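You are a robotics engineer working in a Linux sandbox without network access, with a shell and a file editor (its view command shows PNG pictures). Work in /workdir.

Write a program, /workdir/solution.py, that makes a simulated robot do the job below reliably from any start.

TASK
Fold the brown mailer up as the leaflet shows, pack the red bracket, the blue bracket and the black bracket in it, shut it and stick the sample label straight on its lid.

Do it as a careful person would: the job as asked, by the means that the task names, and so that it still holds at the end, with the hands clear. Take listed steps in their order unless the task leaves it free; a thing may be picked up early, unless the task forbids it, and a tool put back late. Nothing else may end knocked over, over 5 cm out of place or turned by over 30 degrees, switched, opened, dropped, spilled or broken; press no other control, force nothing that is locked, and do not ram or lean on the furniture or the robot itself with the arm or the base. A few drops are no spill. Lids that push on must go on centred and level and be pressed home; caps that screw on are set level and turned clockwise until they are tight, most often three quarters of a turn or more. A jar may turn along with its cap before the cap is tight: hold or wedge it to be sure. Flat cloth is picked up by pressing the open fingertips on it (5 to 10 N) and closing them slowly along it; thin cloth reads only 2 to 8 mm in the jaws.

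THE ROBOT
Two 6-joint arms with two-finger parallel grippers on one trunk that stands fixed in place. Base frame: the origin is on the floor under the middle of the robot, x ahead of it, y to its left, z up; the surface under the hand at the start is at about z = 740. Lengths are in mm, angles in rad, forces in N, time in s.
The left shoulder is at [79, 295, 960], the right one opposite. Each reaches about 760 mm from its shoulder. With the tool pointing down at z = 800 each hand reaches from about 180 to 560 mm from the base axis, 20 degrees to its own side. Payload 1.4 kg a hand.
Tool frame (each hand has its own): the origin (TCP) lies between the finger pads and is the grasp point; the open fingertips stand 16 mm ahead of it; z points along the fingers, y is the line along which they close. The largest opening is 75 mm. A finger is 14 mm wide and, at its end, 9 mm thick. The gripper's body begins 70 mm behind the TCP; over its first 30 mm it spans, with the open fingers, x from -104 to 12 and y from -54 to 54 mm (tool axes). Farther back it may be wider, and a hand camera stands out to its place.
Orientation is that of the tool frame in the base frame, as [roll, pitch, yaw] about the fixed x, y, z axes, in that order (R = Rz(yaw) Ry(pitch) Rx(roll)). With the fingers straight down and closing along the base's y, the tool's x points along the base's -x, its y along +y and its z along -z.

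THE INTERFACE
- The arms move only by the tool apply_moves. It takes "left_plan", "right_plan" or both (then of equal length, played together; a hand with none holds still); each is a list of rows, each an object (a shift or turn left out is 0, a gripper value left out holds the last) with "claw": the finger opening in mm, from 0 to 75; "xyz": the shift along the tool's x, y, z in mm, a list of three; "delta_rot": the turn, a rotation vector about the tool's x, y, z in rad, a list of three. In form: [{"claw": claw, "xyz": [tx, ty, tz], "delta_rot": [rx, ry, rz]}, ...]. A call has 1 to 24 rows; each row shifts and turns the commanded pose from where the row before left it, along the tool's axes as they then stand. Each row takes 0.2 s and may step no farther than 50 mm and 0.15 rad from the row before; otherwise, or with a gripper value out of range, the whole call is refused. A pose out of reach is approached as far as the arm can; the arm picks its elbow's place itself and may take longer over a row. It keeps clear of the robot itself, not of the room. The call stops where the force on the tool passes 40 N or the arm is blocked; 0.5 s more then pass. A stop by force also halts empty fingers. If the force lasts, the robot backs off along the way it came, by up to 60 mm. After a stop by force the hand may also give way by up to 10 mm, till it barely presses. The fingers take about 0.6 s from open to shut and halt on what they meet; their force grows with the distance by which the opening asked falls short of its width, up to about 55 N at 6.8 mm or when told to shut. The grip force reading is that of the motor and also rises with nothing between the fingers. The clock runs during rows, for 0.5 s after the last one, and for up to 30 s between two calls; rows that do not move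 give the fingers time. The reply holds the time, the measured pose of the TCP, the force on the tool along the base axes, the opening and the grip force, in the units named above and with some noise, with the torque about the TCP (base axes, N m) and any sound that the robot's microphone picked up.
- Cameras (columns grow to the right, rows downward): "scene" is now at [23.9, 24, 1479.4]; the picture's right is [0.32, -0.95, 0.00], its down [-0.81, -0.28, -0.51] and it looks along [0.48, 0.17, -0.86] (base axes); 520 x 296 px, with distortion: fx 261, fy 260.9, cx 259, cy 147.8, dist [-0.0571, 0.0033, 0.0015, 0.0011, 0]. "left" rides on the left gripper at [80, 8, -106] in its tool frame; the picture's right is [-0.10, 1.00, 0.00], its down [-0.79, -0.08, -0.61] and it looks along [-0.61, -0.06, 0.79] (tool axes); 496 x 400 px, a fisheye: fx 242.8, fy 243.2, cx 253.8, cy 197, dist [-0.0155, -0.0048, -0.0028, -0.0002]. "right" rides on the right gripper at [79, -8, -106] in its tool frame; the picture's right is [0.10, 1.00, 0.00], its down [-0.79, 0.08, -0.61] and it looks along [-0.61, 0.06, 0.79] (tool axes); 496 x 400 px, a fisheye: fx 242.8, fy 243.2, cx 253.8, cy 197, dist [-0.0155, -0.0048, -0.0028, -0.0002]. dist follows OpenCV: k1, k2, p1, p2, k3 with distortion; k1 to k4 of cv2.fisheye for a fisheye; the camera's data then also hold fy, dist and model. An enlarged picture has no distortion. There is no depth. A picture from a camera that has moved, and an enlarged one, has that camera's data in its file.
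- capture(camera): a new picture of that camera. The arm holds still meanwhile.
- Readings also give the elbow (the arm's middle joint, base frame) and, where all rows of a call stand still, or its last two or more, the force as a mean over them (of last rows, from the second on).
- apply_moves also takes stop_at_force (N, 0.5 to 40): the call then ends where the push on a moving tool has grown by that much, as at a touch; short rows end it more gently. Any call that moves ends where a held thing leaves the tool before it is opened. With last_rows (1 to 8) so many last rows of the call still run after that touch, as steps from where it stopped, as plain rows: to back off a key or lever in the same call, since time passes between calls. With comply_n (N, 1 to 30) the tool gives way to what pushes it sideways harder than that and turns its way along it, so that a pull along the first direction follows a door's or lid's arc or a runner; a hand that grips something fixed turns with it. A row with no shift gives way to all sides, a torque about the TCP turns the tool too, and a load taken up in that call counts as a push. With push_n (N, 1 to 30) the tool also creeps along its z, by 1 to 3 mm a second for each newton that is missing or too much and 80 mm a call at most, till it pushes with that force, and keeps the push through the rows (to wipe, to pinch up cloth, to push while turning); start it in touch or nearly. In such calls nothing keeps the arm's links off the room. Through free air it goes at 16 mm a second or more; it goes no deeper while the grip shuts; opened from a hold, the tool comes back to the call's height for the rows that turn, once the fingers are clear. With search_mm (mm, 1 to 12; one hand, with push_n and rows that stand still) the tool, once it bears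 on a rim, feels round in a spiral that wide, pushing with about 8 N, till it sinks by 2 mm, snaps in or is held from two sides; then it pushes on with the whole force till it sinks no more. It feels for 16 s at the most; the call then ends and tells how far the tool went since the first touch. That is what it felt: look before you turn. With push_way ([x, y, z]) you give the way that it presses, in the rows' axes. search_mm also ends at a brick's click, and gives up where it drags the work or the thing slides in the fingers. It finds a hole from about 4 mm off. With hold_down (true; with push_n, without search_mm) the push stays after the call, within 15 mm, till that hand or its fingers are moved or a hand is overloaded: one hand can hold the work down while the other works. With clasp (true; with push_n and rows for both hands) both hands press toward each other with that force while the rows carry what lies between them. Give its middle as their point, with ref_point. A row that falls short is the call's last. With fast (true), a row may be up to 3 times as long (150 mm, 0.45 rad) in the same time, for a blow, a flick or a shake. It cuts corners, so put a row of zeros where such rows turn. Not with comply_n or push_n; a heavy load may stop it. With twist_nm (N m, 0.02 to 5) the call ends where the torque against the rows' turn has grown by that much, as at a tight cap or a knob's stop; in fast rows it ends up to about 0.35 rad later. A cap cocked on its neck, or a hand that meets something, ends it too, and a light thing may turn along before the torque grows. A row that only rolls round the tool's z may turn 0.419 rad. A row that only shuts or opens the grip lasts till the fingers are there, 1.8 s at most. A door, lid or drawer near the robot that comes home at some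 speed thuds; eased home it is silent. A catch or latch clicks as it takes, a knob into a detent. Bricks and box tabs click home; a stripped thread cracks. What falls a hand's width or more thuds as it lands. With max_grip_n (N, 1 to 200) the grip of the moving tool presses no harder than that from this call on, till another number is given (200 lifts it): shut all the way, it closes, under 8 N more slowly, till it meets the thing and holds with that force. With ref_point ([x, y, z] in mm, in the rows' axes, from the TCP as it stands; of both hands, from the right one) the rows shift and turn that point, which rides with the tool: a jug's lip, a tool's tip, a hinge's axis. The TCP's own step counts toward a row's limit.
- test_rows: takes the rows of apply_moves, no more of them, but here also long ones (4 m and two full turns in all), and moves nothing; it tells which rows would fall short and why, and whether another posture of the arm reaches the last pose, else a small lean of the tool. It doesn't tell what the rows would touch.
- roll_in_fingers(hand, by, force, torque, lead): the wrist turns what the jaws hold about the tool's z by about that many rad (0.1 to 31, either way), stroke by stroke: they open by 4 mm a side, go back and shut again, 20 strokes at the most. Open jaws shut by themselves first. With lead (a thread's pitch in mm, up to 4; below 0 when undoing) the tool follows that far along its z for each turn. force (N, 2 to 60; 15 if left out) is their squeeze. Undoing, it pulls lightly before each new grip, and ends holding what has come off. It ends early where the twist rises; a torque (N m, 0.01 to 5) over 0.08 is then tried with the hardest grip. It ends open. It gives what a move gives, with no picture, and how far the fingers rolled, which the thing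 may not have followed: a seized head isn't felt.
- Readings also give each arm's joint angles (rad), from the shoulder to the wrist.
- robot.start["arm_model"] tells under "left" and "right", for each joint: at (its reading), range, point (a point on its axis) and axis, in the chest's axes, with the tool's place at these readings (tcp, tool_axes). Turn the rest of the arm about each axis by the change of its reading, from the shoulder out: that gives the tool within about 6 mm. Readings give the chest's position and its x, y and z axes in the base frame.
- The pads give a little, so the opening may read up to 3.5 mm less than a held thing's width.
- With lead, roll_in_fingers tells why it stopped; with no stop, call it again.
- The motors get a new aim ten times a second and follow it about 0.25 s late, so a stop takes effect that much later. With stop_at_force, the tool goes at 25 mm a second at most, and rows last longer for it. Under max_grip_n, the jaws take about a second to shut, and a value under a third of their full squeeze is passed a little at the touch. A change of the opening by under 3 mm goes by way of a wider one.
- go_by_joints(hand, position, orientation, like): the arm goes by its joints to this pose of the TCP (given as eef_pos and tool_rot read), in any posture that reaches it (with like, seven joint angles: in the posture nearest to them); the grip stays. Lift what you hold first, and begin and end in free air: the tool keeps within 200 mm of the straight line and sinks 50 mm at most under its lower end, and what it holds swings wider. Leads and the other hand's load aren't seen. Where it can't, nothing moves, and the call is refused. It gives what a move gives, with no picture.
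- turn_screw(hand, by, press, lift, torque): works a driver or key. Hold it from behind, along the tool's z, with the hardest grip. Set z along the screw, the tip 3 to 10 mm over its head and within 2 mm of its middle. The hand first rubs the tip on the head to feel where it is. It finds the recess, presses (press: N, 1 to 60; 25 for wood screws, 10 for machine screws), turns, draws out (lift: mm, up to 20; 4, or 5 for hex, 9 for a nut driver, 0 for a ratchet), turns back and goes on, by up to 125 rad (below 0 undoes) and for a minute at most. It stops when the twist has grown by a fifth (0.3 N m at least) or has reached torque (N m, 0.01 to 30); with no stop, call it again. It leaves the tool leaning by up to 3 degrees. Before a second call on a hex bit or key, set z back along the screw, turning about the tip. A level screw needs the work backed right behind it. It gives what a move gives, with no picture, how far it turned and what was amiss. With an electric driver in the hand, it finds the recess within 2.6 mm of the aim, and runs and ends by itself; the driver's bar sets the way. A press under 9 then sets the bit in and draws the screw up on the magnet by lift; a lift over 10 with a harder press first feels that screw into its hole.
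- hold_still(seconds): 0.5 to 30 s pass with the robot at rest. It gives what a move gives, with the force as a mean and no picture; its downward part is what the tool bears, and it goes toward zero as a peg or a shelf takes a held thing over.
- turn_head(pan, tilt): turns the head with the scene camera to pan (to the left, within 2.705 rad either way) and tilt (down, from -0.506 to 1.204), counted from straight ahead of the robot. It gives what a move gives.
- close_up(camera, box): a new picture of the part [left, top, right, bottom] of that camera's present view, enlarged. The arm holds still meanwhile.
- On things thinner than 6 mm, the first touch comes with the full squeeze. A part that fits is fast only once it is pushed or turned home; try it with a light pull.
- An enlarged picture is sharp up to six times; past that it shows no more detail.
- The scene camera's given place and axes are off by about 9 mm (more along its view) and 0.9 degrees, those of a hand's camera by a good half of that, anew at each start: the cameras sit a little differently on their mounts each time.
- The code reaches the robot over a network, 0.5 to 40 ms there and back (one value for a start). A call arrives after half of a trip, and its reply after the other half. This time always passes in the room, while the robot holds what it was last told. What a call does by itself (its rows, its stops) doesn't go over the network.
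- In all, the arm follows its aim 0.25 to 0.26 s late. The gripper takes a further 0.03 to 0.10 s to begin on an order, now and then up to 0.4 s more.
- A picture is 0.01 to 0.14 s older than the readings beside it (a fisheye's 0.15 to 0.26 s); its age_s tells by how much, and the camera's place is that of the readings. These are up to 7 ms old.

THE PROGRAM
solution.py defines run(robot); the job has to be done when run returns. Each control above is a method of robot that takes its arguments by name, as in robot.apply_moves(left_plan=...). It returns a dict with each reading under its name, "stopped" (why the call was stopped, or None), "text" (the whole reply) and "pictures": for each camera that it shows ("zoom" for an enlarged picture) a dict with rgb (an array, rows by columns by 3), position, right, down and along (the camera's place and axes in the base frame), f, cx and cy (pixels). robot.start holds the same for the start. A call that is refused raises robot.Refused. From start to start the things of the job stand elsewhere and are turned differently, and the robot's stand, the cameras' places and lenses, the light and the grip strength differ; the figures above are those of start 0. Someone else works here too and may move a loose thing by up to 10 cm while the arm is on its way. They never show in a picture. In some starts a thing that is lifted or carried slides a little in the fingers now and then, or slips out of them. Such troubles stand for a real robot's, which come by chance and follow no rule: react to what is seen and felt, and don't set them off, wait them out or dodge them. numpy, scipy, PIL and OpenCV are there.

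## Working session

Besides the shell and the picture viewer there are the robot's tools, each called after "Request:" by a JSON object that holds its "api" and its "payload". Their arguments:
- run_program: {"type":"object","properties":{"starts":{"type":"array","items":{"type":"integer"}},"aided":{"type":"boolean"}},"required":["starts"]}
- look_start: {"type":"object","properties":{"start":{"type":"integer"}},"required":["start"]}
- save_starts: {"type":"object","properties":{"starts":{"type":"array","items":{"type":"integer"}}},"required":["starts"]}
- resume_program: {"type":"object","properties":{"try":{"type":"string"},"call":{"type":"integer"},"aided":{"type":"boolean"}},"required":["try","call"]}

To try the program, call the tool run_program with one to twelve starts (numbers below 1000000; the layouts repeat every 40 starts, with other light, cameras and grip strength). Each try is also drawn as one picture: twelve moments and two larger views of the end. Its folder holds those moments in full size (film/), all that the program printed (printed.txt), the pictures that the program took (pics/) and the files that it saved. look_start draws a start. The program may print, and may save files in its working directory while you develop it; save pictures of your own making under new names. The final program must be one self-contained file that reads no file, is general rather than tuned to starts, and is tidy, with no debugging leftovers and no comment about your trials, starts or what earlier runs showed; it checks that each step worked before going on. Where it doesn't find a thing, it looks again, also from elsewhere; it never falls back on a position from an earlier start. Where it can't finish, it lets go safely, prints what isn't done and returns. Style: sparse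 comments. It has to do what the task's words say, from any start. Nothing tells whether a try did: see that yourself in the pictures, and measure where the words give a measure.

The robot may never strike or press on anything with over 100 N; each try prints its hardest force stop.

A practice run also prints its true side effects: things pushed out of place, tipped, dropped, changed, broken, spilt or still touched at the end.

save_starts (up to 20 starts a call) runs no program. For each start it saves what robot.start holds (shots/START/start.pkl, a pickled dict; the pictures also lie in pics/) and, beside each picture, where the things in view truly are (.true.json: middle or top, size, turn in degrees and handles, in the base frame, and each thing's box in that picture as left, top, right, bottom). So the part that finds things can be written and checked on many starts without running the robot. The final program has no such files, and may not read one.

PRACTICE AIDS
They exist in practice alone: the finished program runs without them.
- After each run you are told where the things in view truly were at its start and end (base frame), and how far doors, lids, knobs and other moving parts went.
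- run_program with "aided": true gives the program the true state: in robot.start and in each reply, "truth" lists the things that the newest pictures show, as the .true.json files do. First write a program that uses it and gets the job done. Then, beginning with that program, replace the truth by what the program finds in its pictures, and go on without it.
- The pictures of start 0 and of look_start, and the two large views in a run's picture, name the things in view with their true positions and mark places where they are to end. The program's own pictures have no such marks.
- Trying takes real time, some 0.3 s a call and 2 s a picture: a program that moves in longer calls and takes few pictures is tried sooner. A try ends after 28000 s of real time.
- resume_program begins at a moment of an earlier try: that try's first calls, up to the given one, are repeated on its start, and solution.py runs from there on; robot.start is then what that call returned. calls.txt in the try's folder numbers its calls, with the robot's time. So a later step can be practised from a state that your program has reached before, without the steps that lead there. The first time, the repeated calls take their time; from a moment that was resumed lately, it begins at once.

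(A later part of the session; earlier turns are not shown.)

```bash
cd /workdir && cat src/g_ways.py
```

```text
# ---------------------------------------------------------------- attitudes and contacts

def tipped(axis, degrees):
    return turns(np.multiply.outer(rad(degrees), axis))


def attitude(camera, toward=0, tilt=0):
    """Fingers down with the camera standing out to one bearing, then pointed toward another (degrees)."""
    return tipped(Z, toward) @ tipped(-Y, tilt) @ tipped(Z, np.subtract(camera, toward) - 180) @ DOWN


def options(*values):
    """Every combination of the values, as one array for each of them."""
    return vec(*product(*values)).T


def attitudes(cameras, towards, tilts):
    return attitude(*vec(*[(c, a, t) for c in cameras for t in tilts for a in (towards if t else [0])]).T)


ATTITUDES = attitudes(range(0, 360, 18), range(0, 360, 20), (0, 12, 23, 33, 43))
STEEPNESS = (1 + ATTITUDES[:, 2, 2]) * 4
LEVEL = np.concatenate([attitudes((a, a + 180), [a], (8, 18, 26, 34, 42)) for a in range(0, 360, 15)])


def xyz(x, y, z):
    return np.stack(np.broadcast_arrays(x, y, z), -1).astype(float)


def tip_at(r, point, tip=TIP):
    """Poses with these attitudes that have a point of the tool at a point."""
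    return stack(r, point - (r @ tip[..., None])[..., 0])


def tip_corners(r, claw):
    return vec(*[(x, s * (claw / 2 + y), 16) for x in (-6, 8) for y in (0, 9) for s in (-1, 1)]) @ r.swapaxes(-1, -2)


def touching(r, claw, point, push):
    """Poses with the fingertips centred on a point as they come up to it along push."""
    tips = tip_corners(r, claw)
    middle = tips.mean(-2)
    return stack(r, point - middle - push * ((tips - middle[..., None, :]) @ push).max(-1)[..., None])


def standing(r, claw, point, push=0 * Z):
    """As touching, but with the fingertips' lowest corner at the point's height."""
    poses = touching(r, claw, point, push)
    poses[..., 2, 3] = point[..., 2] - tip_corners(r, claw)[..., 2].min(-1)
    return poses


def on_edge(r, point, y):
    """Poses with the lower end of a fingertip's edge, at the tool's y, on a point."""
    return tip_at(r, point, xyz(np.where(r[..., 2, 0] > 0.05, -6, np.where(r[..., 2, 0] < -0.05, 8, 1)), y, 16))


def gripping(panel, point, slant=0, flip=1):
    """Poses with the tips closed on a point of a panel's frame, slanted in its plane toward its y."""
    r = tipped(Z, slant) @ np.c_[-Y, Z, -X] @ tipped(Z, 90 - 90 * np.asarray(flip))
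    return panel @ tip_at(r, point)


def toward(r, direction):
    """+1 where the tool's y has a part along a direction, else -1."""
    return np.sign(r[..., 1] @ direction)


# ---------------------------------------------------------------- ways to raise the front and back walls

WALL = LID_Y - WALL_Y
SPRING = 0.58  # the share of a fold that a crease keeps


def prying(box, hand):
    """One finger stands on the base while the other presses on the front wall's edge and rolls up with it."""
    rolls = (14,) if box.angles["front"] < 4 else (18, 22, 26, 30, 34)
    x, slant, camera, roll = options((-66, -44, 44, 66), (-28, -14, 0, 14, 28), (0, 180), rolls)
    ways = Ways(hand, np.abs(slant) / 7 + np.abs(x) / 40 - roll / 3)
    upright = tipped(Y, slant) @ attitude(camera)

    def pose(angle, claw):
        return box.pose @ on_edge(tipped(-X, angle) @ upright, xyz(x, 21 - WALL_Y, CARD),
                                  toward(upright, Y) * (claw / 2 + 9))

    ways.pose, ways.roll, ways.heel = pose, roll, xyz(1, toward(upright, Y) * 42, 16)
    ways.add(shifted(pose(0, 75), Z * 40), 75)
    for angle, claw in ((0, 75), (roll / 2, 64), (roll, 56)):
        ways.add(pose(angle, claw), claw)
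    return ways


def scooping(box, hand):
    """One finger slips under the raised front wall; the jaws shut and swing it upright."""
    tilts = [t for t in (44, 36, 28, 20, 12, 4) if 55 <= t + box.angles["front"] <= 98] or [44]
    x, slant, camera, tilt = options((-68, -52, -36, 36, 52, 68), (-40, -27, -14, 0, 14, 27, 40), (0, 180), tilts)
    ways = Ways(hand, np.abs(slant) / 7 + np.abs(x) / 40 + (max(tilts) - tilt) / 6)
    upright = tipped(Y, slant) @ attitude(camera)
    r, angle = tipped(X, tilt) @ upright, rad(box.angles["front"])
    low = np.maximum(9 * np.sin(rad(tilt)), WALL * np.sin(angle) - 22)
    y = -WALL_Y - WALL * np.cos(angle) + (WALL * np.sin(angle) - low) * np.tan(rad(tilt))
    for out, back, claw in ((11, 60, 30), (11, 14, 30), (10, 0, 30), (-1, 0, 30), (-1, 0, 8)):
        ways.add(box.pose @ backed(on_edge(r, xyz(x, y - out, low), -toward(upright, Y) * claw / 2), back), claw)
    for lean in (tilt, tilt / 2, 0 * tilt):
        point = xyz(x, -WALL_Y, MID) + (WALL - 16) * xyz(0, -np.sin(rad(lean)), np.cos(rad(lean)))
        ways.add(box.pose @ tip_at(tipped(X, lean) @ upright, point), 0)
    return ways


def pinning(box, hand, spots, claw, folds, inward):
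    """The open fingertips press the mailer to the bench, with the hand as far to its own side as may be."""
    s = SIDES[hand]
    poses = np.concatenate([standing(LEVEL, claw, vec(s * x, y, CARD)) for x, y in spots])
    tips = np.abs(spread(poses, xyz(1, (-claw / 2 - 5, claw / 2 + 5), 16))).max(1)
    poses = poses[(tips[:, 0] < max(x for x, _ in spots) + 30) & (tips[:, 1] < 46 + 25 * (box.angles["back"] < 20))]
    aside = (s * spread(poses, hand_points(claw))[..., 0]).min(1)
    poses, aside = poses[aside > -40], aside[aside > -40]
    ways = Ways(hand, (s * poses[:, 0, 3] * inward - np.minimum(aside, 90) * 0.5) / 3)
    cloud = np.concatenate([box.bent(angles).raised() for angles in [{}] + folds])
    ways.add(box.pose @ backed(poses, 40), claw, cloud)
    ways.add(box.pose @ poses, claw, cloud)
    return ways


def sweeping(box, hand):
    """The closed fingers push the front wall over toward the base."""
    ways, start = Weave(hand, STEEPNESS), box.angles["front"]
    rest, r = box.raised(chain("front")), box.pose[:3, :3] @ ATTITUDES
    for k, angle in enumerate([start] * 3 + [a for a in (70, 90, 110, 125, 137) if a > start + 10] + [147]):
        bent = box.bent({"front": angle})
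        push, own = bent.frame("front")[:3, 2], bent.cloud(chain("front"))
        point = at(bent.frame("front"), (43, SIDES[hand] * 22, -MID))
        poses, near = touching(r, 0, point - push * 12 * (k < 2), push), np.linalg.norm(own - point, axis=1) < 35
        ways.add(backed(poses, 50 * (k == 0)), 0, np.r_[rest, own[~near] + push * 4], own[near],
                 push * np.clip(0.5 * k - 1, 0, 2))
    return ways


def carrying(box, hand, name="front"):
    """A grip on a standing wall from above."""
    y, slant, flip = options((-58, -28, 28, 58), (-40, -22, 0, 22, 40), (1, -1))
    ways = Ways(hand, np.abs(slant) / 10 + np.abs(y) / 20)
    poses, rest = gripping(box.frame(name), xyz(38, y, 0), slant, flip), box.cloud(but=[name])
    ways.add(backed(poses, 45), 26, rest)
    ways.add(poses, 26, rest)
    return ways


def heeled(box, side, angle=15):
    """The blank tilted about its far rear rim, so that the back ear on one side stands off the bench."""
    s = SIDES[side]
    return box.moved(box.pose @ hinge(vec(-s * END_X, 50.8, 0), unit([0.4 * s, 0.92, 0]), -s * rad(angle)))


def heeling(box, side):
    ways = carrying(box, other(side))
    poses = ways.steps[1][0]
    tilted = heeled(box, side)
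    poses = tilted.pose @ inv(box.pose) @ poses
    ways.add(poses, 0)
    ways.add(backed(poses, 55), 30)
    ways.cost = ways.cost + SIDES[side] * (inv(box.pose) @ ways.steps[1][0])[:, 0, 3] / 15
    return ways


BACK_FOLD = ((0, 25, 0, 0), (30, 25, 0, 0), (60, 22, 0, 0), (90, 15, 0, 0), (115, 10, 0, 0), (128, 8, 0, 0),
             (135, 5, -10, 3), (142, 2, -22, 8), (148, 0, -32, 13),
             (140, 2, -25, 0), (120, 3, -20, 0), (100, 3, -14, 0), (86, 2, -10, 0), (86, 0, -10, 0))


def pitched(box, back, pitch):
    return box.bent({"back": back}).moved(box.pose @ hinge(vec(0, -WALL_Y, 0), X, rad(pitch)))


def levering(box, side):
    """The flat back ear is the handle by which the back wall is folded against the bench."""
    s, ear = SIDES[side], side + " back ear"
    slant, = options((18, 25, 32))
    ways = Ways(side, np.abs(slant - 25) / 3)

    def grip(state, angle):
        return gripping(state.bent({ear: angle}).frame(ear), vec(29, 16 * s, 0), slant * s, s)

    first = grip(heeled(box, side), 12) if box.angles["back"] < 30 else grip(box, box.angles[ear])
    ways.add(backed(first, 60), 60)
    ways.add(first, 60)
    for back, pitch, angle, force in BACK_FOLD:
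        if back > box.angles["back"] - 5:
            ways.add(grip(pitched(box, back, pitch), angle), 0, push=-Z * force)
    ways.add(backed(ways.steps[-1][0], 50), 24)
    return ways


# ---------------------------------------------------------------- ways to close a side

def tucking(box, side, name, last=143):
    """The closed fingers sweep an ear in, low above the base."""
    ways, start = Weave(side, STEEPNESS), box.angles[name]
    rest, r = box.raised([name]), box.pose[:3, :3] @ ATTITUDES
    for k, angle in enumerate([start] * 3 + [a for a in (30, 60, 90, 115, 132) if a > start + 10] + [last]):
        bent = box.bent({name: angle})
        push, own = unit(bent.frame(name)[:3, 2] * (1, 1, 0)), bent.cloud([name])
        point = at(bent.frame(name), (np.interp(angle, (0, 60), (43, 39)), 0, -MID))
        point[2] = TABLE + np.interp(angle, (100, 135), (12, 6))
        poses = standing(r, 0, point - push * 8 * (k < 2), push)
        ways.add(backed(poses, 50 * (k == 0)), 0, np.r_[rest, own[own[:, 2] > point[2] + 30] + push * 4], own,
                 push * min(0.3 * k, 1.2) * (k > 1))
    return ways


def flap(side):
    return chain(side + " outer")


def curling(box, side):
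    """The closed fingertips walk the side flap's end up and in, which breaks its upper creases."""
    s = SIDES[side]
    lean, = options((15, 24, 33))
    ways, r = Ways(side, lean / 6), tipped(X, lean) @ attitude(-90)
    inward, rest = -s * box.pose[:3, 0], box.raised(flap(side))
    for x, z, force, down in ((225, 22, 0, 0), (224, 0, 0, 5), (213, 0, 6.5, 3), (211, 16, 6.5, 0), (205, 31, 5.5, 0),
                              (194, 44, 4, 0), (178, 52, 3, 0), (160, 54, 1.5, 0), (142, 48, 1.5, 0),
                              (175, 52, 0, 0), (210, 50, 0, 0), (215, 90, 0, 0)):
        ways.add(box.pose @ tip_at(r, vec(s * x, -10, z), vec(8, -9 * toward(r[0], s * X), 16)), 0,
                 rest if x > 170 else NOTHING, push=inward * force - Z * down)
    return ways


def lifting(box, side):
    """A grip on the inner wall lifts the outer one, which breaks its crease."""
    s = SIDES[side]
    slant, = options((20, 30, 40))
    ways, inward = Ways(side, np.abs(slant - 28) / 4), -s * box.pose[:3, 0]

    def grip(outer, slope):
        bent = box.bent({side + " outer": outer, side + " top": slope - outer - 3, side + " inner": 3})
        return gripping(bent.frame(side + " inner"), vec(30, -5 * s, 0), -slant * s, s)

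    start, slope = box.angles[side + " outer"], np.clip(sum(box.angles[name] for name in flap(side)), 50, 80)
    ways.add(backed(grip(start, slope), 50), 45)
    ways.add(grip(start, slope), 45)
    for outer, slope in ((max(20, start), 64), (max(40, start), 68), (60, 74), (72, 80)):
        ways.add(grip(outer, slope), 0, push=3 * (Z * np.cos(rad(outer)) + inward * np.sin(rad(outer))))
    ways.add(grip(40, 66), 0)
    ways.add(backed(grip(40, 66), 45), 40)
    return ways


# The trailing finger's place (x, z), the opening, the leans outward and forward, the pushes inward and down.
ROLL = ((215, 86, 50, 42, 20, 0, 0), (215, 36, 50, 42, 20, 0, 0), (185, 28, 50, 42, 18, 0, 0),
        (150, 28, 50, 42, 15, 0.5, 0), (130, 33, 50, 42, 15, 0.5, 0), (112, 40, 50, 42, 15, 0.5, 0),
        (96, 44, 50, 42, 18, 0.5, 0), (96, 44, 50, 30, 22, 0.5, 0), (96, 44, 52, 18, 28, 0.5, 1),
        (96, 44, 54, 6, 30, 0.5, 2), (96, 32, 50, 3, 30, 0.5, 3), (96, 20, 40, 3, 30, 0.5, 2),
        (96, 12, 28, 3, 30, 0.5, 1), (96, 10, 18, 0, 30, 0, 1))
CLICK = ((99, 30, 28, -3, 30, 0, 0), (99, 30, 12, -6, 30, 0, 0), (97, 14, 12, -6, 30, 0, 8))
LEAVE = ((104, 22, 36, 0, 30, 0, 0), (104, 80, 36, 0, 30, 0, 0))


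def seating(box, side):
    """The closed fingertips press on the top of a rolled wall."""
    forward, lean = options((10, 20, 30, 40), (0, 12))
    ways, s = Ways(side, forward / 10 + lean / 4), SIDES[side]
    poses = box.pose @ standing(tipped(X, forward) @ tipped(Y, s * lean) @ attitude(-90), 0, vec(s * 90, -6, 61))
    for up, force in ((30, 0), (0, 0), (0, 16), (0, 0), (30, 0)):
        ways.add(shifted(poses, Z * up), 0, box.raised(flap(side) + [side + " front ear", side + " back ear"]), push=-Z * force)
    return ways


def rolling(box, side):
    """One finger raises the outer wall while the other rolls the inner wall over it."""
    s = SIDES[side]
    extra, = options((0, 5, 10))
    ways = Ways(side, extra / 3)
    for x, z, claw, lean, forward, force, down in ROLL + CLICK + LEAVE:
        r = tipped(X, forward + extra) @ tipped(Y, s * lean) @ attitude(-90)
        y = -np.tan(rad(30)) * max(z - 44, 0) * (x < 200)
        ways.add(box.pose @ tip_at(r, vec(s * x, y, z), vec(8, toward(r[0], s * X) * claw / 2, 16)), claw,
                 push=-s * box.pose[:3, 0] * force - Z * down)
    return ways


# ---------------------------------------------------------------- ways to fold and shut the lid

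def lid_attitudes(box, side, slant, swing, flip):
    """Fingers pointing inward along the lid's plane and closing across it."""
    s = SIDES[side]
    r = gripping(np.eye(4), 0 * X, -s * (90 - slant), flip)[:, :3, :3]
    return box.frame("lid")[:3, :3] @ r @ tipped(X, swing * flip)


def holding(box, side):
    """A pinch on the lid and its flat wing."""
    slant, flip = options((0, 15, 30, 45, 60), (1, -1))
    ways, rest = Ways(side), box.cloud(but=[side + " wing", "lid"])
    poses = tip_at(lid_attitudes(box, side, slant, 0 * slant, flip),
                   at(box.frame("lid"), (38, -SIDES[side] * (WING_X - 12), 0)))
    ways.add(backed(poses, 70), 40, box.cloud())
    ways.add(poses, 40, rest)
    return ways


def bending(box, side, name):
    """A grip on a wing or on the tuck turns it on its crease."""
    s = SIDES[side]
    if name == "tuck":
        spot, slant, flip = options(range(3), (0, 20, 35, 50, 65, 80, 90), (1, -1))
        point, slant, angles = vec((30, 52, 0), (24, 62, 0), (34, 30, 0))[spot.astype(int)] * (1, -s, 1), -s * slant, (30, 55, 75, 95, 75, 55)
    else:
        y, slant, flip = options((-10, 0, 8), (0, 15, 30, 45, 60), (1, -1))
        point, slant, angles = xyz(24, y * s, 0), s * slant, (20, 42, 65, 42)
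    ways, rest = Ways(side), box.cloud(but=[name])
    poses = [gripping(box.bent({name: a}).frame(name), point, slant, flip) for a in (box.angles[name], *angles)]
    ways.add(backed(poses[0], 50), 30, rest)
    ways.add(poses[0], 30, rest)
    for pose in poses[1:]:
        ways.add(pose, 0, rest)
    ways.add(poses[-1], 30, rest)
    ways.add(backed(poses[-1], 50), 30, rest)
    return ways


def folding(box, side):
    """One finger pushes a wing over while the other passes behind the lid; then they pinch it flat."""
    name = side + " wing"
    slant, swing, flip = options((0, 8, 15, 22, 30, 38, 45, 60), (-8, 0, 8), (1, -1))
    ways, r = Ways(side, np.abs(swing) / 5), lid_attitudes(box, side, slant, swing, flip)
    crease, rest = box.crease(name), box.cloud(but=[name, "lid"])
    y = at(inv(crease), at(box.frame("lid"), (55, 0, 0)))[1]
    lead = xyz(1, toward(r, crease[:3, 2]) * 24.5, 16)
    ways.add(backed(tip_at(r, at(crease, (40, y, -4)), lead), 45), 40, box.cloud())
    for x, z, along, across in ((40, -4, 0, 0), (33, 18, 0, 0.5), (18, 34, -1, 1), (0, 38, -2, 0.3),
                                (-20, 38, -3, -0.5), (-42, 38, -2.5, -0.5)):
        ways.add(tip_at(r, at(crease, (x, y, z)), lead), 40, rest, push=crease[:3, :3] @ vec(along, 0, across))
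    ways.add(shifted(ways.steps[-1][0], -crease[:3, 2] * 13), 0, rest)
    return ways


def tipping(box, hand, grips):
    """The hand that pinches the lid folds it forward against the bench, then lets go."""
    ways, hold = Ways(hand), inv(box.frame("lid")) @ grips
    for angle, force in ((box.angles["lid"], 0), (15, 3), (30, 3), (45, 3), (28, 0)):
        lid = box.bent({"lid": angle}).frame("lid")
        ways.add(lid @ hold, 0, push=-Z * force)
    ways.add(shifted(lid @ hold, lid[:3, 2] * 22), 62)
    ways.add(backed(ways.steps[-1][0], 70), 62)
    return ways


def backing(box, hand):
    """The closed fingers stand on the bench as a stop behind the back wall."""
    s = SIDES[hand]
    r = attitudes(range(0, 360, 15), range(0, 360, 15), (25, 35, 45, 52))
    poses = np.concatenate([standing(r, 0, vec(s * x, WALL_Y + 4, 0), -Y) for x in (15, 35, 55)])
    aside = (s * spread(poses, hand_points(0))[..., 0]).min(1)
    poses = poses[aside > 0]
    ways = Ways(hand, np.abs(s * spread(poses, TIP[None])[:, 0, 0] - 25) / 8)
    lid = np.concatenate([box.bent({"lid": a}).cloud(["lid", "tuck"]) for a in (box.angles["lid"], 60)])
    ways.add(box.pose @ shifted(poses, (0, 20, 20)), 0, box.cloud())
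    ways.add(box.pose @ poses, 0, np.r_[lid, box.cloud(but=["lid", "tuck", "back", "base"])], box.cloud(["back"]))
    return ways


def shutting(box, hand):
    """The lower finger steers the tuck in behind the front wall, then the upper one brings the lid down."""
    tilt, lean, swing, camera, x = options((42, 48), (-24, -12, 0, 12, 24), (-24, -12, 0, 12, 24), (0, 180), (-25, 25))
    ways = Ways(hand, (np.abs(lean) + np.abs(swing)) / 10 + SIDES[hand] * x / 12)
    r = box.pose[:3, :3] @ tipped(Z, swing) @ tipped(Y, lean) @ tipped(X, tilt) @ attitude(camera)
    lower, lid, tuck = -toward(r, box.pose[:3, 1]), box.angles["lid"], box.angles["tuck"]
    for a, b, force in ((lid, tuck - 16, 0), (lid, tuck, 0), (40, 66, 1), (50, 82, 2), (57, 94, 3), (66, 96, 3.3),
                        (73, 96, 3.3)):
        bent = box.bent({"lid": a, "tuck": b})
        ways.add(tip_at(r, at(bent.frame("tuck"), xyz(36, -x, -MID)), xyz(1, lower * 21, 16)), 42,
                 bent.raised(chain("lid") + ["front"]), push=bent.frame("tuck")[:3, 2] * force)
    for claw in (32, 22, 12):
        ways.add(tip_at(r, at(box.pose, xyz(x, -57, 64)), xyz(1, lower * claw / 2, 16)), claw, push=-4 * Z)
    ways.add(shifted(ways.steps[-1][0], Z * 30), 12)
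    poses = tip_at(r, at(box.pose, xyz(x, -30, 62)))
    for up, force in ((30, 0), (0, 0), (0, 8), (0, 0), (60, 0)):
        ways.add(shifted(poses, Z * up), 0, push=-Z * force)
    return ways


# ---------------------------------------------------------------- ways to move the brackets and the label

def cuboid(xs, ys, zs):
    return vec(*product(xs, ys, zs))


def moving(hand, name, start, ends, cloud, claw=48, twists=(-20, 0, 20), leans=(0,)):
    """A grip on a bracket's web takes it from one pose to any of the others. Jaws set askew turn it as they shut."""
    camera, tilt, twist, lean, end = options((90, 270), (-46, -36, -24, -12, 0, 12, 24, 36, 46), twists, leans,
                                             range(len(ends)))
    ways = Ways(hand, np.abs(tilt) / 12 + np.abs(twist) / 9 + np.abs(lean) / 5, but=[name])
    ways.ends, r = ends[end.astype(int)], attitude(camera, camera + 180, tilt)
    hold, askew = tip_at(r, Z * 14), tipped(Z, twist) @ tipped(Y, lean) @ r
    pick = tip_at(askew, xyz(-lean / 20, 0, 14))
    pick[:, 2, 3] += np.maximum(3 - pick[:, 2, 3] - tip_corners(askew, claw)[..., 2].min(1), 0)
    pick = start @ pick
    own = at(start, np.r_[cuboid((-7, 7), (-33, -20, 20, 33), (8, 22, 36)), cuboid((-12, 12), (-22, 0, 22), [6])])
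    ways.add(backed(pick, 60), claw, cloud)
    ways.add(pick, claw, cloud, own)
    ways.add(shifted(pick, Z * 60), 8)
    ways.add(shifted(ways.ends @ hold, Z * 70), 8, cloud)
    ways.add(ways.ends @ hold, 26, cloud)
    ways.add(backed(ways.ends @ hold, 75), 26, cloud)
    return ways


MANNERS = ({}, {"claw": 62, "twists": (-42, 42)}, {"claw": 38, "twists": (-35, -18, 0, 18, 35), "leans": (-42, -24, 24, 42)})


def slots(box, x):
    return np.array([box.pose @ flat(x, 0, yaw, CARD + 1) for yaw in (0, np.pi)])


def label_place(box):
    return box.pose @ flat(18, 4, 0, 59)


def labelling(box, hand, label):
    """A pinch on the label's overhang takes it off the feeder and lays it on the lid."""
    slope, slant, flip, turn = options((25, 35, 45), (-75, -55, -35, -18, 0, 18, 35, 55, 75), (1, -1), (0, 180))
    ways = Ways(hand, np.abs(slope - 25) / 8 + np.abs(slant) / 25 + turn / 90, but=["label"])
    ways.places = label_place(box) @ stack(tipped(Z, turn), 0 * X)

    def grip(slope, up):
        edge = stack(tipped(Z, -90) @ tipped(-Y, slope), xyz(np.sign(slant) * np.minimum(np.abs(slant) / 3, 18), -26, up))
        return gripping(edge, 0 * X, slant, flip)

    pick, lay = label @ grip(slope, 0), ways.places @ grip(slope + 8, 9)
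    ways.add(backed(pick, 45), 30, box.cloud())
    ways.add(pick, 30, box.cloud())
    ways.add(shifted(pick, Z * 15 - label[:3, 1] * 10), 0)
    ways.add(shifted(pick, Z * 70 - label[:3, 1] * 30), 0)
    ways.add(shifted(lay, Z * 60), 0)
    ways.add(lay, 0, box.cloud(but=["lid"]))
    for back, up in ((0, 6), (14, 6), (40, 10), (60, 40)):
        ways.add(stack(np.eye(3), Z * up - ways.places[:, :3, 1] * back) @ lay, 14)
    return ways


def dabbing(hand, place, spots, cloud=NOTHING):
    """The closed fingertips press on spots of the label."""
    ways = Ways(hand, (1 + LEVEL[:, 2, 2]) * 8)
    for spot in spots:
        poses = place @ standing(LEVEL, 0, vec(*spot, 0))
        ways.add(shifted(poses, Z * 22), 0, cloud)
        ways.add(poses, 0, cloud)
    return ways
```

```bash
cd /workdir && sed -n 1,400p src/j_job.py
```

```text
# ---------------------------------------------------------------- what each stretch of work needs
# Each gives, for either hand in the lead, the mailer's shapes and the motions that want room.

EARS = {side: [side + " front ear", side + " back ear"] for side in SIDES}
SLOTS = (-42, 0, 42)


def locked(box, side):
    return box.bent({side + " outer": 90, side + " top": 80, side + " inner": 100, **dict.fromkeys(EARS[side], 90)})


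def wall_pin(box, hand):
    return pinning(box, hand, list(product((40, 60, 80, 100, 120), (0, 25))), 62, [{"front": 90}, {"front": 147}], 1.0)


def side_pin(box, hand):
    return pinning(box, hand, list(product((30, 45, 58, 70), (-20, -5, 10))), 36, [dict.fromkeys(EARS[other(hand)], 86)], 0.3)


def front_work(box):
    box = box.bent({"front": max(box.angles["front"], 52)})
    return {h: ([box], [wall_pin(box, other(h)), sweeping(box, h)]) for h in HANDS}


def back_work(box):
    box = box.bent({"front": 84})
    return {h: ([box, pitched(box, 90, 15), pitched(box, 148, 0)], [levering(box, h), heeling(box, h)]) for h in HANDS}


def side_work(box, sides):
    work = {}
    for side in sides:
        ears = [name for name in EARS[side] if box.angles[name] < 65]
        tucked = box.bent(dict.fromkeys(ears, 86))
        work[side] = [box], [rolling(tucked, side), lifting(tucked, side), curling(tucked, side), side_pin(box, other(side)),
                             *[tucking(box.bent(dict.fromkeys(ears[:k], 86)), side, ear) for k, ear in enumerate(ears)]]
    return work


def packing_work(box):
    ways = [moving("right", "", slots(box, x)[0], slots(box, x), box.raised(), twists=[0]) for x in SLOTS[::2]]
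    return {"right": ([box], ways)}


def flap_work(box):
    work = {}
    for holder in HANDS:
        first, second = other(holder) + " wing", holder + " wing"
        pinched = box.bent({first: 172})
        tucked = pinched.bent({"tuck": 53})
        work[holder] = [box], [holding(box, holder), bending(box, other(holder), first),
                               folding(box.bent({first: 35}), other(holder)), bending(pinched, holder, "tuck"),
                               bending(tucked, holder, second), folding(tucked.bent({second: 35}), holder)]
    return work


def shutting_work(box):
    if box.angles["tuck"] < 30:
        box = box.bent({"lid": 22, "tuck": 53, "left wing": 103, "right wing": 103})
    return {h: ([box], [shutting(box, h), backing(box, other(h))]) for h in HANDS}


def closed(box):
    return box.bent({"back": 84, "lid": 97, "tuck": 88, "left wing": 90, "right wing": 90})


# ---------------------------------------------------------------- the job

class Cramped(Failed):
    pass


class Job(Watch):
    def __init__(self, robot):
        super().__init__(robot)
        self.packed, self.locked, self.shunned, self.labelled = [], [], [], False
        self.tabs = dict.fromkeys(SIDES, 0)

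    # ------------------------------------------------------------ moving about

    def travel(self, hand, pose, claw, but=(), high=False):
        rig, arm = self.rig, self.rig[hand]
        if arm.astray:
            rig.jump(hand, arm.pose)
        poses, room = route(arm, self.bench, pose, claw, self.box.cloud(), posture(rig[other(hand)]), but, high)
        if room < -16:
            raise Cramped("the %s hand has no free way" % hand)
        rig.go(hand, list(zip(poses, [arm.claw] * min(2, len(poses) - 1) + [claw] * len(poses))), 45, 0.14)
        rig.settle(hand)

    def park(self, *hands):
        for hand in hands:
            arm = self.rig[hand]
            if gap(arm.aim, home_pose(arm))[0] > 5:
                self.travel(hand, home_pose(arm), arm.claw)

    def choose(self, choices, mate=None, near=None):
        for ways in choices:
            ways.choose(self.rig, self.bench, posture(self.rig[other(ways.hand)]) if mate is None else mate, near)
        return max(choices, key=lambda ways: ways.score)

    def postures(self, *choices):
        """The postures that an arm will pass through in these motions."""
        return np.concatenate([balls(self.rig[ways.hand], np.array([leg[0] for leg in ways.choose(self.rig, self.bench).legs]))
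                               for ways in choices])

    def approach(self, make, mate=None, look=None):
        """Goes to the start of the best of the ways that make() offers, and plans anew on what it sees from there."""
        ways = self.choose(make(), mate)
        for _ in range(4):
            if ways.room < -7:
                raise Cramped("the %s hand has no room" % ways.hand)
            hand, (start, claw, _) = ways.hand, ways.legs[0]
            self.travel(hand, start, claw, ways.but)
            (look or self.observe)(hand)
            ways = self.choose(make(), mate, start)
            if ways.hand != hand:
                self.park(hand)
            elif ways.room >= -7 and max(np.divide(gap(start, ways.legs[0][0]), (22, 0.3))) < 1:
                self.rig.go(hand, ways.legs[0], 12, 0.1, 0)
                return ways
        raise Failed("the work won't lie still")

    def enter(self, hand, leg):
        self.rig.go(hand, leg, 8)
        self.rig.settle(hand)

    def take(self, hand, leg, what):
        self.enter(hand, leg)
        self.rig.go(hand, leg)
        self.rig.grip(hand, 0)
        if self.rig[hand].width < 1:
            raise Failed("the fingers missed the " + what)

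    def drop(self, hand, claw, distance):
        self.rig.grip(hand, claw)
        self.rig.go(hand, backed(self.rig[hand].aim, distance), 12, rest=0)

    def pin(self, make, mate, force):
        ways = self.approach(lambda: [make()], mate)
        pose, claw, _ = ways.legs[1]
        self.enter(ways.hand, backed(pose, 12))
        self.rig.go(ways.hand, [pose, (pose, claw, -Z * force)], 4)

    def unpin(self, hand):
        arm = self.rig[hand]
        self.rig.go(hand, [arm.aim, backed(arm.aim, 40)], 15, rest=0)

    def withdraw(self):
        """Lets go of everything and takes both hands away."""
        for hand, arm in self.rig.arms.items():
            arm.contact = TIP
            if gap(arm.aim, home_pose(arm))[0] > 5:
                try:
                    if arm.astray:
                        self.rig.jump(hand, arm.pose)
                    self.rig.go(hand, arm.pose, 15, rest=0)
                    self.rig.grip(hand, max(arm.claw, 24))
                    self.rig.go(hand, backed(arm.aim, 35), 12, rest=0)
                except (Failed, self.rig.robot.Refused):
                    pass
        for hand, arm in self.rig.arms.items():
            try:
                self.park(hand)
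            except (Failed, self.rig.robot.Refused):
                self.rig.jump(hand, home_pose(arm))

    # ------------------------------------------------------------ getting ready

    def survey(self, hand, count=9):
        """Sights of the flat blank from a hand's camera in many postures. Also notes where it sees its fingertips."""
        rig, eye, sights, lights = self.rig, self.rig.eyes[hand], [], []
        for pose in survey_poses(rig[hand], eye, self.bench, self.box.pose, count):
            try:
                self.travel(hand, pose, 75)
            except Failed:
                continue
            rig.wait(0.6)
            view = rig.look(hand)
            sight = sight_blank(view, self.box.pose)
            if sight:
                sights.append(dict(sight, pic=view.raw, camera=hand, q=rig[hand].q.copy()))
            lights.append(view.light)
        self.park(hand)
        if lights:
            light = np.percentile(lights, 70, axis=0).astype(np.float32)
            eye.tips = [find_tip(eye.pic, light, project(eye.pic, eye.nominal, tip)) for tip in TIPS]
        return sights

    def get_ready(self):
        """Finds everything, and learns how the arms and cameras truly sit by looking at the flat blank."""
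        rig = self.rig
        rig.call("turn_head", pan=0.1, tilt=1.035)
        for hand in HANDS:
            rig.jump(hand, home_pose(rig[hand]))
        view = rig.look("scene")
        rig.eyes["scene"].pic = {k: v for k, v in view.raw.items() if k != "rgb"}
        self.bench, placings, hands = find_bench(view), [], list(HANDS)
        self.spot_label()
        for _ in range(5):
            self.box = Box(find_blank(rig.look("scene"))[0])
            before = sight_from_head(rig, self.box.pose)
            sights = self.survey(hands[0])
            after = sight_from_head(rig, self.box.pose)
            if before and after and len(sights) > 4 and gap(before[0]["cam"], after[0]["cam"])[0] < 12:
                if placings and distances(self.box.pose, placings[-1][0]) < 12:
                    placings[-1][1].extend(sights)
                else:
                    placings.append((self.box.pose, before + sights))
                hands.pop(0)
            if not hands:
                break
        else:
            raise Failed("the flat mailer isn't to be seen well")
        self.box = Box(adjust(rig, placings)[0][-1])
        self.bench = find_bench(rig.look("scene"))
        self.spot_label()
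        for colour in BRACKETS:
            self.spot(colour)

    # ------------------------------------------------------------ making room

    def rate(self, bench, works, places, floor):
        room = np.full(len(places), 99.0)
        for work in works:
            k = np.flatnonzero(room > floor)
            if len(k):
                rooms = [rate_places(self.rig, bench, places[k], *needs, floor) for needs in work.values()]
                room[k] = np.minimum(room[k], np.max(rooms, 0))
        for pose in self.shunned:
            room = room - 12 * np.exp(-(distances(places, pose) / 40) ** 2)
        return room

    def search(self, bench, works, floor):
        """The room at the best place that the mailer can be slid to for these stretches of work, and the place."""
        best = (self.rate(bench, works, self.box.pose[None], floor)[0], self.box.pose)
        top, cost = min(best[0], 13), 2 + distances(PLACES, self.box.pose) / 200
        for chunk in np.array_split(np.argsort(cost), 10):
            if top >= 11 - cost[chunk[0]] / 2:
                break
            room = self.rate(bench, works, PLACES[chunk], max(floor, top))
            worth = np.minimum(room, 13) - cost[chunk] / 2
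            for k in np.argsort(-worth)[:4]:
                if room[k] > floor and worth[k] > top:
                    lack = min(slide(bench, self.box, PLACES[chunk[k]])[1], 0)
                    if worth[k] + lack > top:
                        top, best = worth[k] + lack, (room[k] + lack, PLACES[chunk[k]])
        return best

    def find_place(self, works, wishes=()):
        """Where to do the work; if it can be, a place that also suits the work to come. Clears brackets off it."""
        room, place = self.search(self.bench, [*wishes, *works], 4) if wishes else (0, None)
        if room < 7:
            room, place = self.search(self.bench, works, -8)
        if room < 6 and self.brackets:
            bare = self.bench.without(*self.brackets)
            more, there = self.search(bare, works, room + 3)
            if more > room + 3:
                place, path = there, slide(bare, self.box, there)[0] @ inv(self.box.pose)
                for colour in list(self.brackets):
                    bench = self.bench.without(*set(self.brackets) - {colour})
                    if (self.rate(bench, works, place[None], -8)[0] < min(more, 9) - 1
                            or (footing(bench, self.box, path) < np.minimum(footing(bare, self.box, path), 8)).any()):
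                        self.shelve(colour)
        return place

    def make_room(self, make, wishes=()):
        """Slides the mailer to where the work has room, if it has none here. Tells which hand is to lead."""
        work = make(self.box)
        place = self.find_place([work], wishes)
        for _ in range(6):
            if distances(place, self.box.pose) < 9:
                break
            self.haul(place)
        work = make(self.box)
        return max(work, key=lambda lead: self.rate(self.bench, [{lead: work[lead]}], self.box.pose[None], -12)[0])

    def hauling(self, place):
        """Grips on the front wall; the farther they can take the mailer on its way, the better."""
        box, path, choices = self.box, slide(self.bench, self.box, place)[0], []
        if box.angles["front"] < 14:
            raise Failed("the front wall lies too low for a grip")
        for hand in HANDS:
            ways = carrying(box, hand) if box.angles["front"] > 72 else scooping(box, hand)
            ways.paths = (path @ inv(box.pose))[:, None] @ ways.steps[-1][0]
            free = [leeway(self.rig[hand], self.bench, np.r_[poses, backed(poses, 45)], 26).reshape(2, -1).min(0)
                    for poses in ways.paths]
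            ways.places, ways.progress = path, np.cumprod(np.array(free) > 2, 0).sum(0)
            ways.cost = ways.cost + 60 * (1 - ways.progress / len(path)) + 8 * (ways.progress < len(path))
            choices.append(ways)
        return choices

    def haul(self, place):
        rig, ways = self.rig, self.approach(lambda: self.hauling(place))
        hand, legs, count = ways.hand, ways.legs, max(ways.progress[ways.way], 1)
        scooped = len(legs) > 2
        if scooped:
            self.enter(hand, legs[1])
            rig.go(hand, legs[2:4], 4)
            rig.go(hand, legs[4], 4, rest=2)
            rig.grip(hand, 0, 0)
            rig.go(hand, legs[5:], 4, 0.08)
            if rig[hand].width < 1:
                raise Failed("the fingers missed the front wall")
        else:
            self.take(hand, legs[1], "front wall")
        rig.go(hand, list(ways.paths[:count, ways.way]), 12, 0.08)
        shift = ways.places[count - 1] @ inv(self.box.pose)
        self.box = self.box.moved(ways.places[count - 1])
        if scooped:
            rig.wait(4)
            poses = shift @ np.array([leg[0] for leg in legs[6:4:-1]])
            free = leeway(rig[hand], self.bench, np.r_[poses, backed(poses, 45)], 30).reshape(2, -1).min(0)
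            rig.go(hand, [rig[hand].aim, *poses[np.cumprod(free > 2) > 0]], 5, 0.08, 0)
            self.expect({"front": max(52, self.box.angles["front"])})
        self.drop(hand, legs[0][1], 45)
        self.park(hand)
        self.observe()

    # ------------------------------------------------------------ the front and back walls

    def pry_front(self):
        rig, ways = self.rig, self.approach(lambda: [prying(self.box, hand) for hand in HANDS])
        hand, k, rest = ways.hand, ways.way, self.box.angles["front"]
        arm, press, span = rig[hand], -20 * Z, 12 + WALL * np.cos(rad(rest))
        claw = min(75, span + 8)
        first = ways.pose(-2, claw)[k]
        self.enter(hand, (shifted(first, Z * (10 + WALL * np.sin(rad(rest)))), claw))
        rig.go(hand, [first, (first, claw, press)], 4)
        claw = span - 5
        rig.grip(hand, claw)
        arm.contact = ways.heel[k]
        for angle in range(6, int(ways.roll[k]) + 1, 4):
            if arm.squeeze < 7.5:
                claw -= 3.3
                if claw < 42:
                    break
                rig.grip(hand, claw)
            rig.go(hand, (ways.pose(angle, arm.width + 4)[k], claw, press))
        rig.wait(6)
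        rig.go(hand, (arm.aim, claw, press / 2), rest=0)
        rig.go(hand, (ways.pose(angle, 75)[k], 75, press / 2), 3)
        arm.contact = TIP
        rig.go(hand, [arm.aim, shifted(arm.aim, Z * 20), shifted(ways.pose(angle / 2, 75)[k], Z * 60)], 12, 0.1, 0)
        self.expect({"front": max(rest, 0.55 * angle + rest / 2)})

    def lift_front(self):
        if self.box.angles["front"] > 17 and self.choose([scooping(self.box, hand) for hand in HANDS]).room > 2:
            self.haul(self.find_place([front_work(self.box)], [back_work(self.box)]))
        else:
            self.pry_front()

    def set_front(self):
        rig, hand = self.rig, self.make_room(front_work)
        self.pin(lambda: wall_pin(self.box, other(hand)), self.postures(sweeping(self.box, hand)), 18)
        legs = self.approach(lambda: [sweeping(self.box, hand)]).legs
        self.enter(hand, legs[1])
        rig.go(hand, legs[2:])
        rig.go(hand, (legs[-1][0], 0, 17 * unit(unit(legs[-1][2]) - Z)))
        rig.wait(8)
        rig.go(hand, [leg[0] for leg in legs[:2:-1] + legs[1::-1]], 8, 0.1, 0)
        self.expect({"front": 85})
        self.unpin(other(hand))

    def set_back(self):
        rig, hand = self.rig, self.make_room(back_work)
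        holder = other(hand)
        if self.box.angles["back"] < 30:
            legs = self.approach(lambda: [heeling(self.box, hand)], self.postures(levering(self.box, hand))[:2]).legs
            self.take(holder, legs[1], "front wall")
            rig.go(holder, legs[2], 10, 0.06)
            box, self.box = self.box, heeled(self.box, hand)
            try:
                legs = self.approach(lambda: [levering(box, hand)], look=lambda _: None).legs
                self.take(hand, legs[1], "back ear")
                self.drop(holder, 30, 55)
                self.park(holder)
            finally:
                self.box = box
        else:
            legs = self.approach(lambda: [levering(self.box, hand)]).legs
            self.take(hand, legs[1], "back ear")
        peak = 1 + np.argmin([leg[2][2] for leg in legs])
        self.expect({"back": 85, hand + " back ear": -5})
        rig.go(hand, legs[2:peak], 8, 0.06, 2)
        rig.wait(8)
        rig.go(hand, legs[peak:-1], 8, 0.06)
        self.drop(hand, 24, 50)

    # ------------------------------------------------------------ the sides

    def tuck_ear(self, side, name):
        legs = self.approach(lambda: [tucking(self.box, side, name)]).legs
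        self.enter(side, legs[1])
        self.rig.go(side, legs[2:])
        self.rig.wait(6)
        self.rig.go(side, [leg[0] for leg in legs[-2:-5:-1]] + [backed(legs[-4][0], 60)], 8, 0.1, 0)
        self.expect({name: 82})
```

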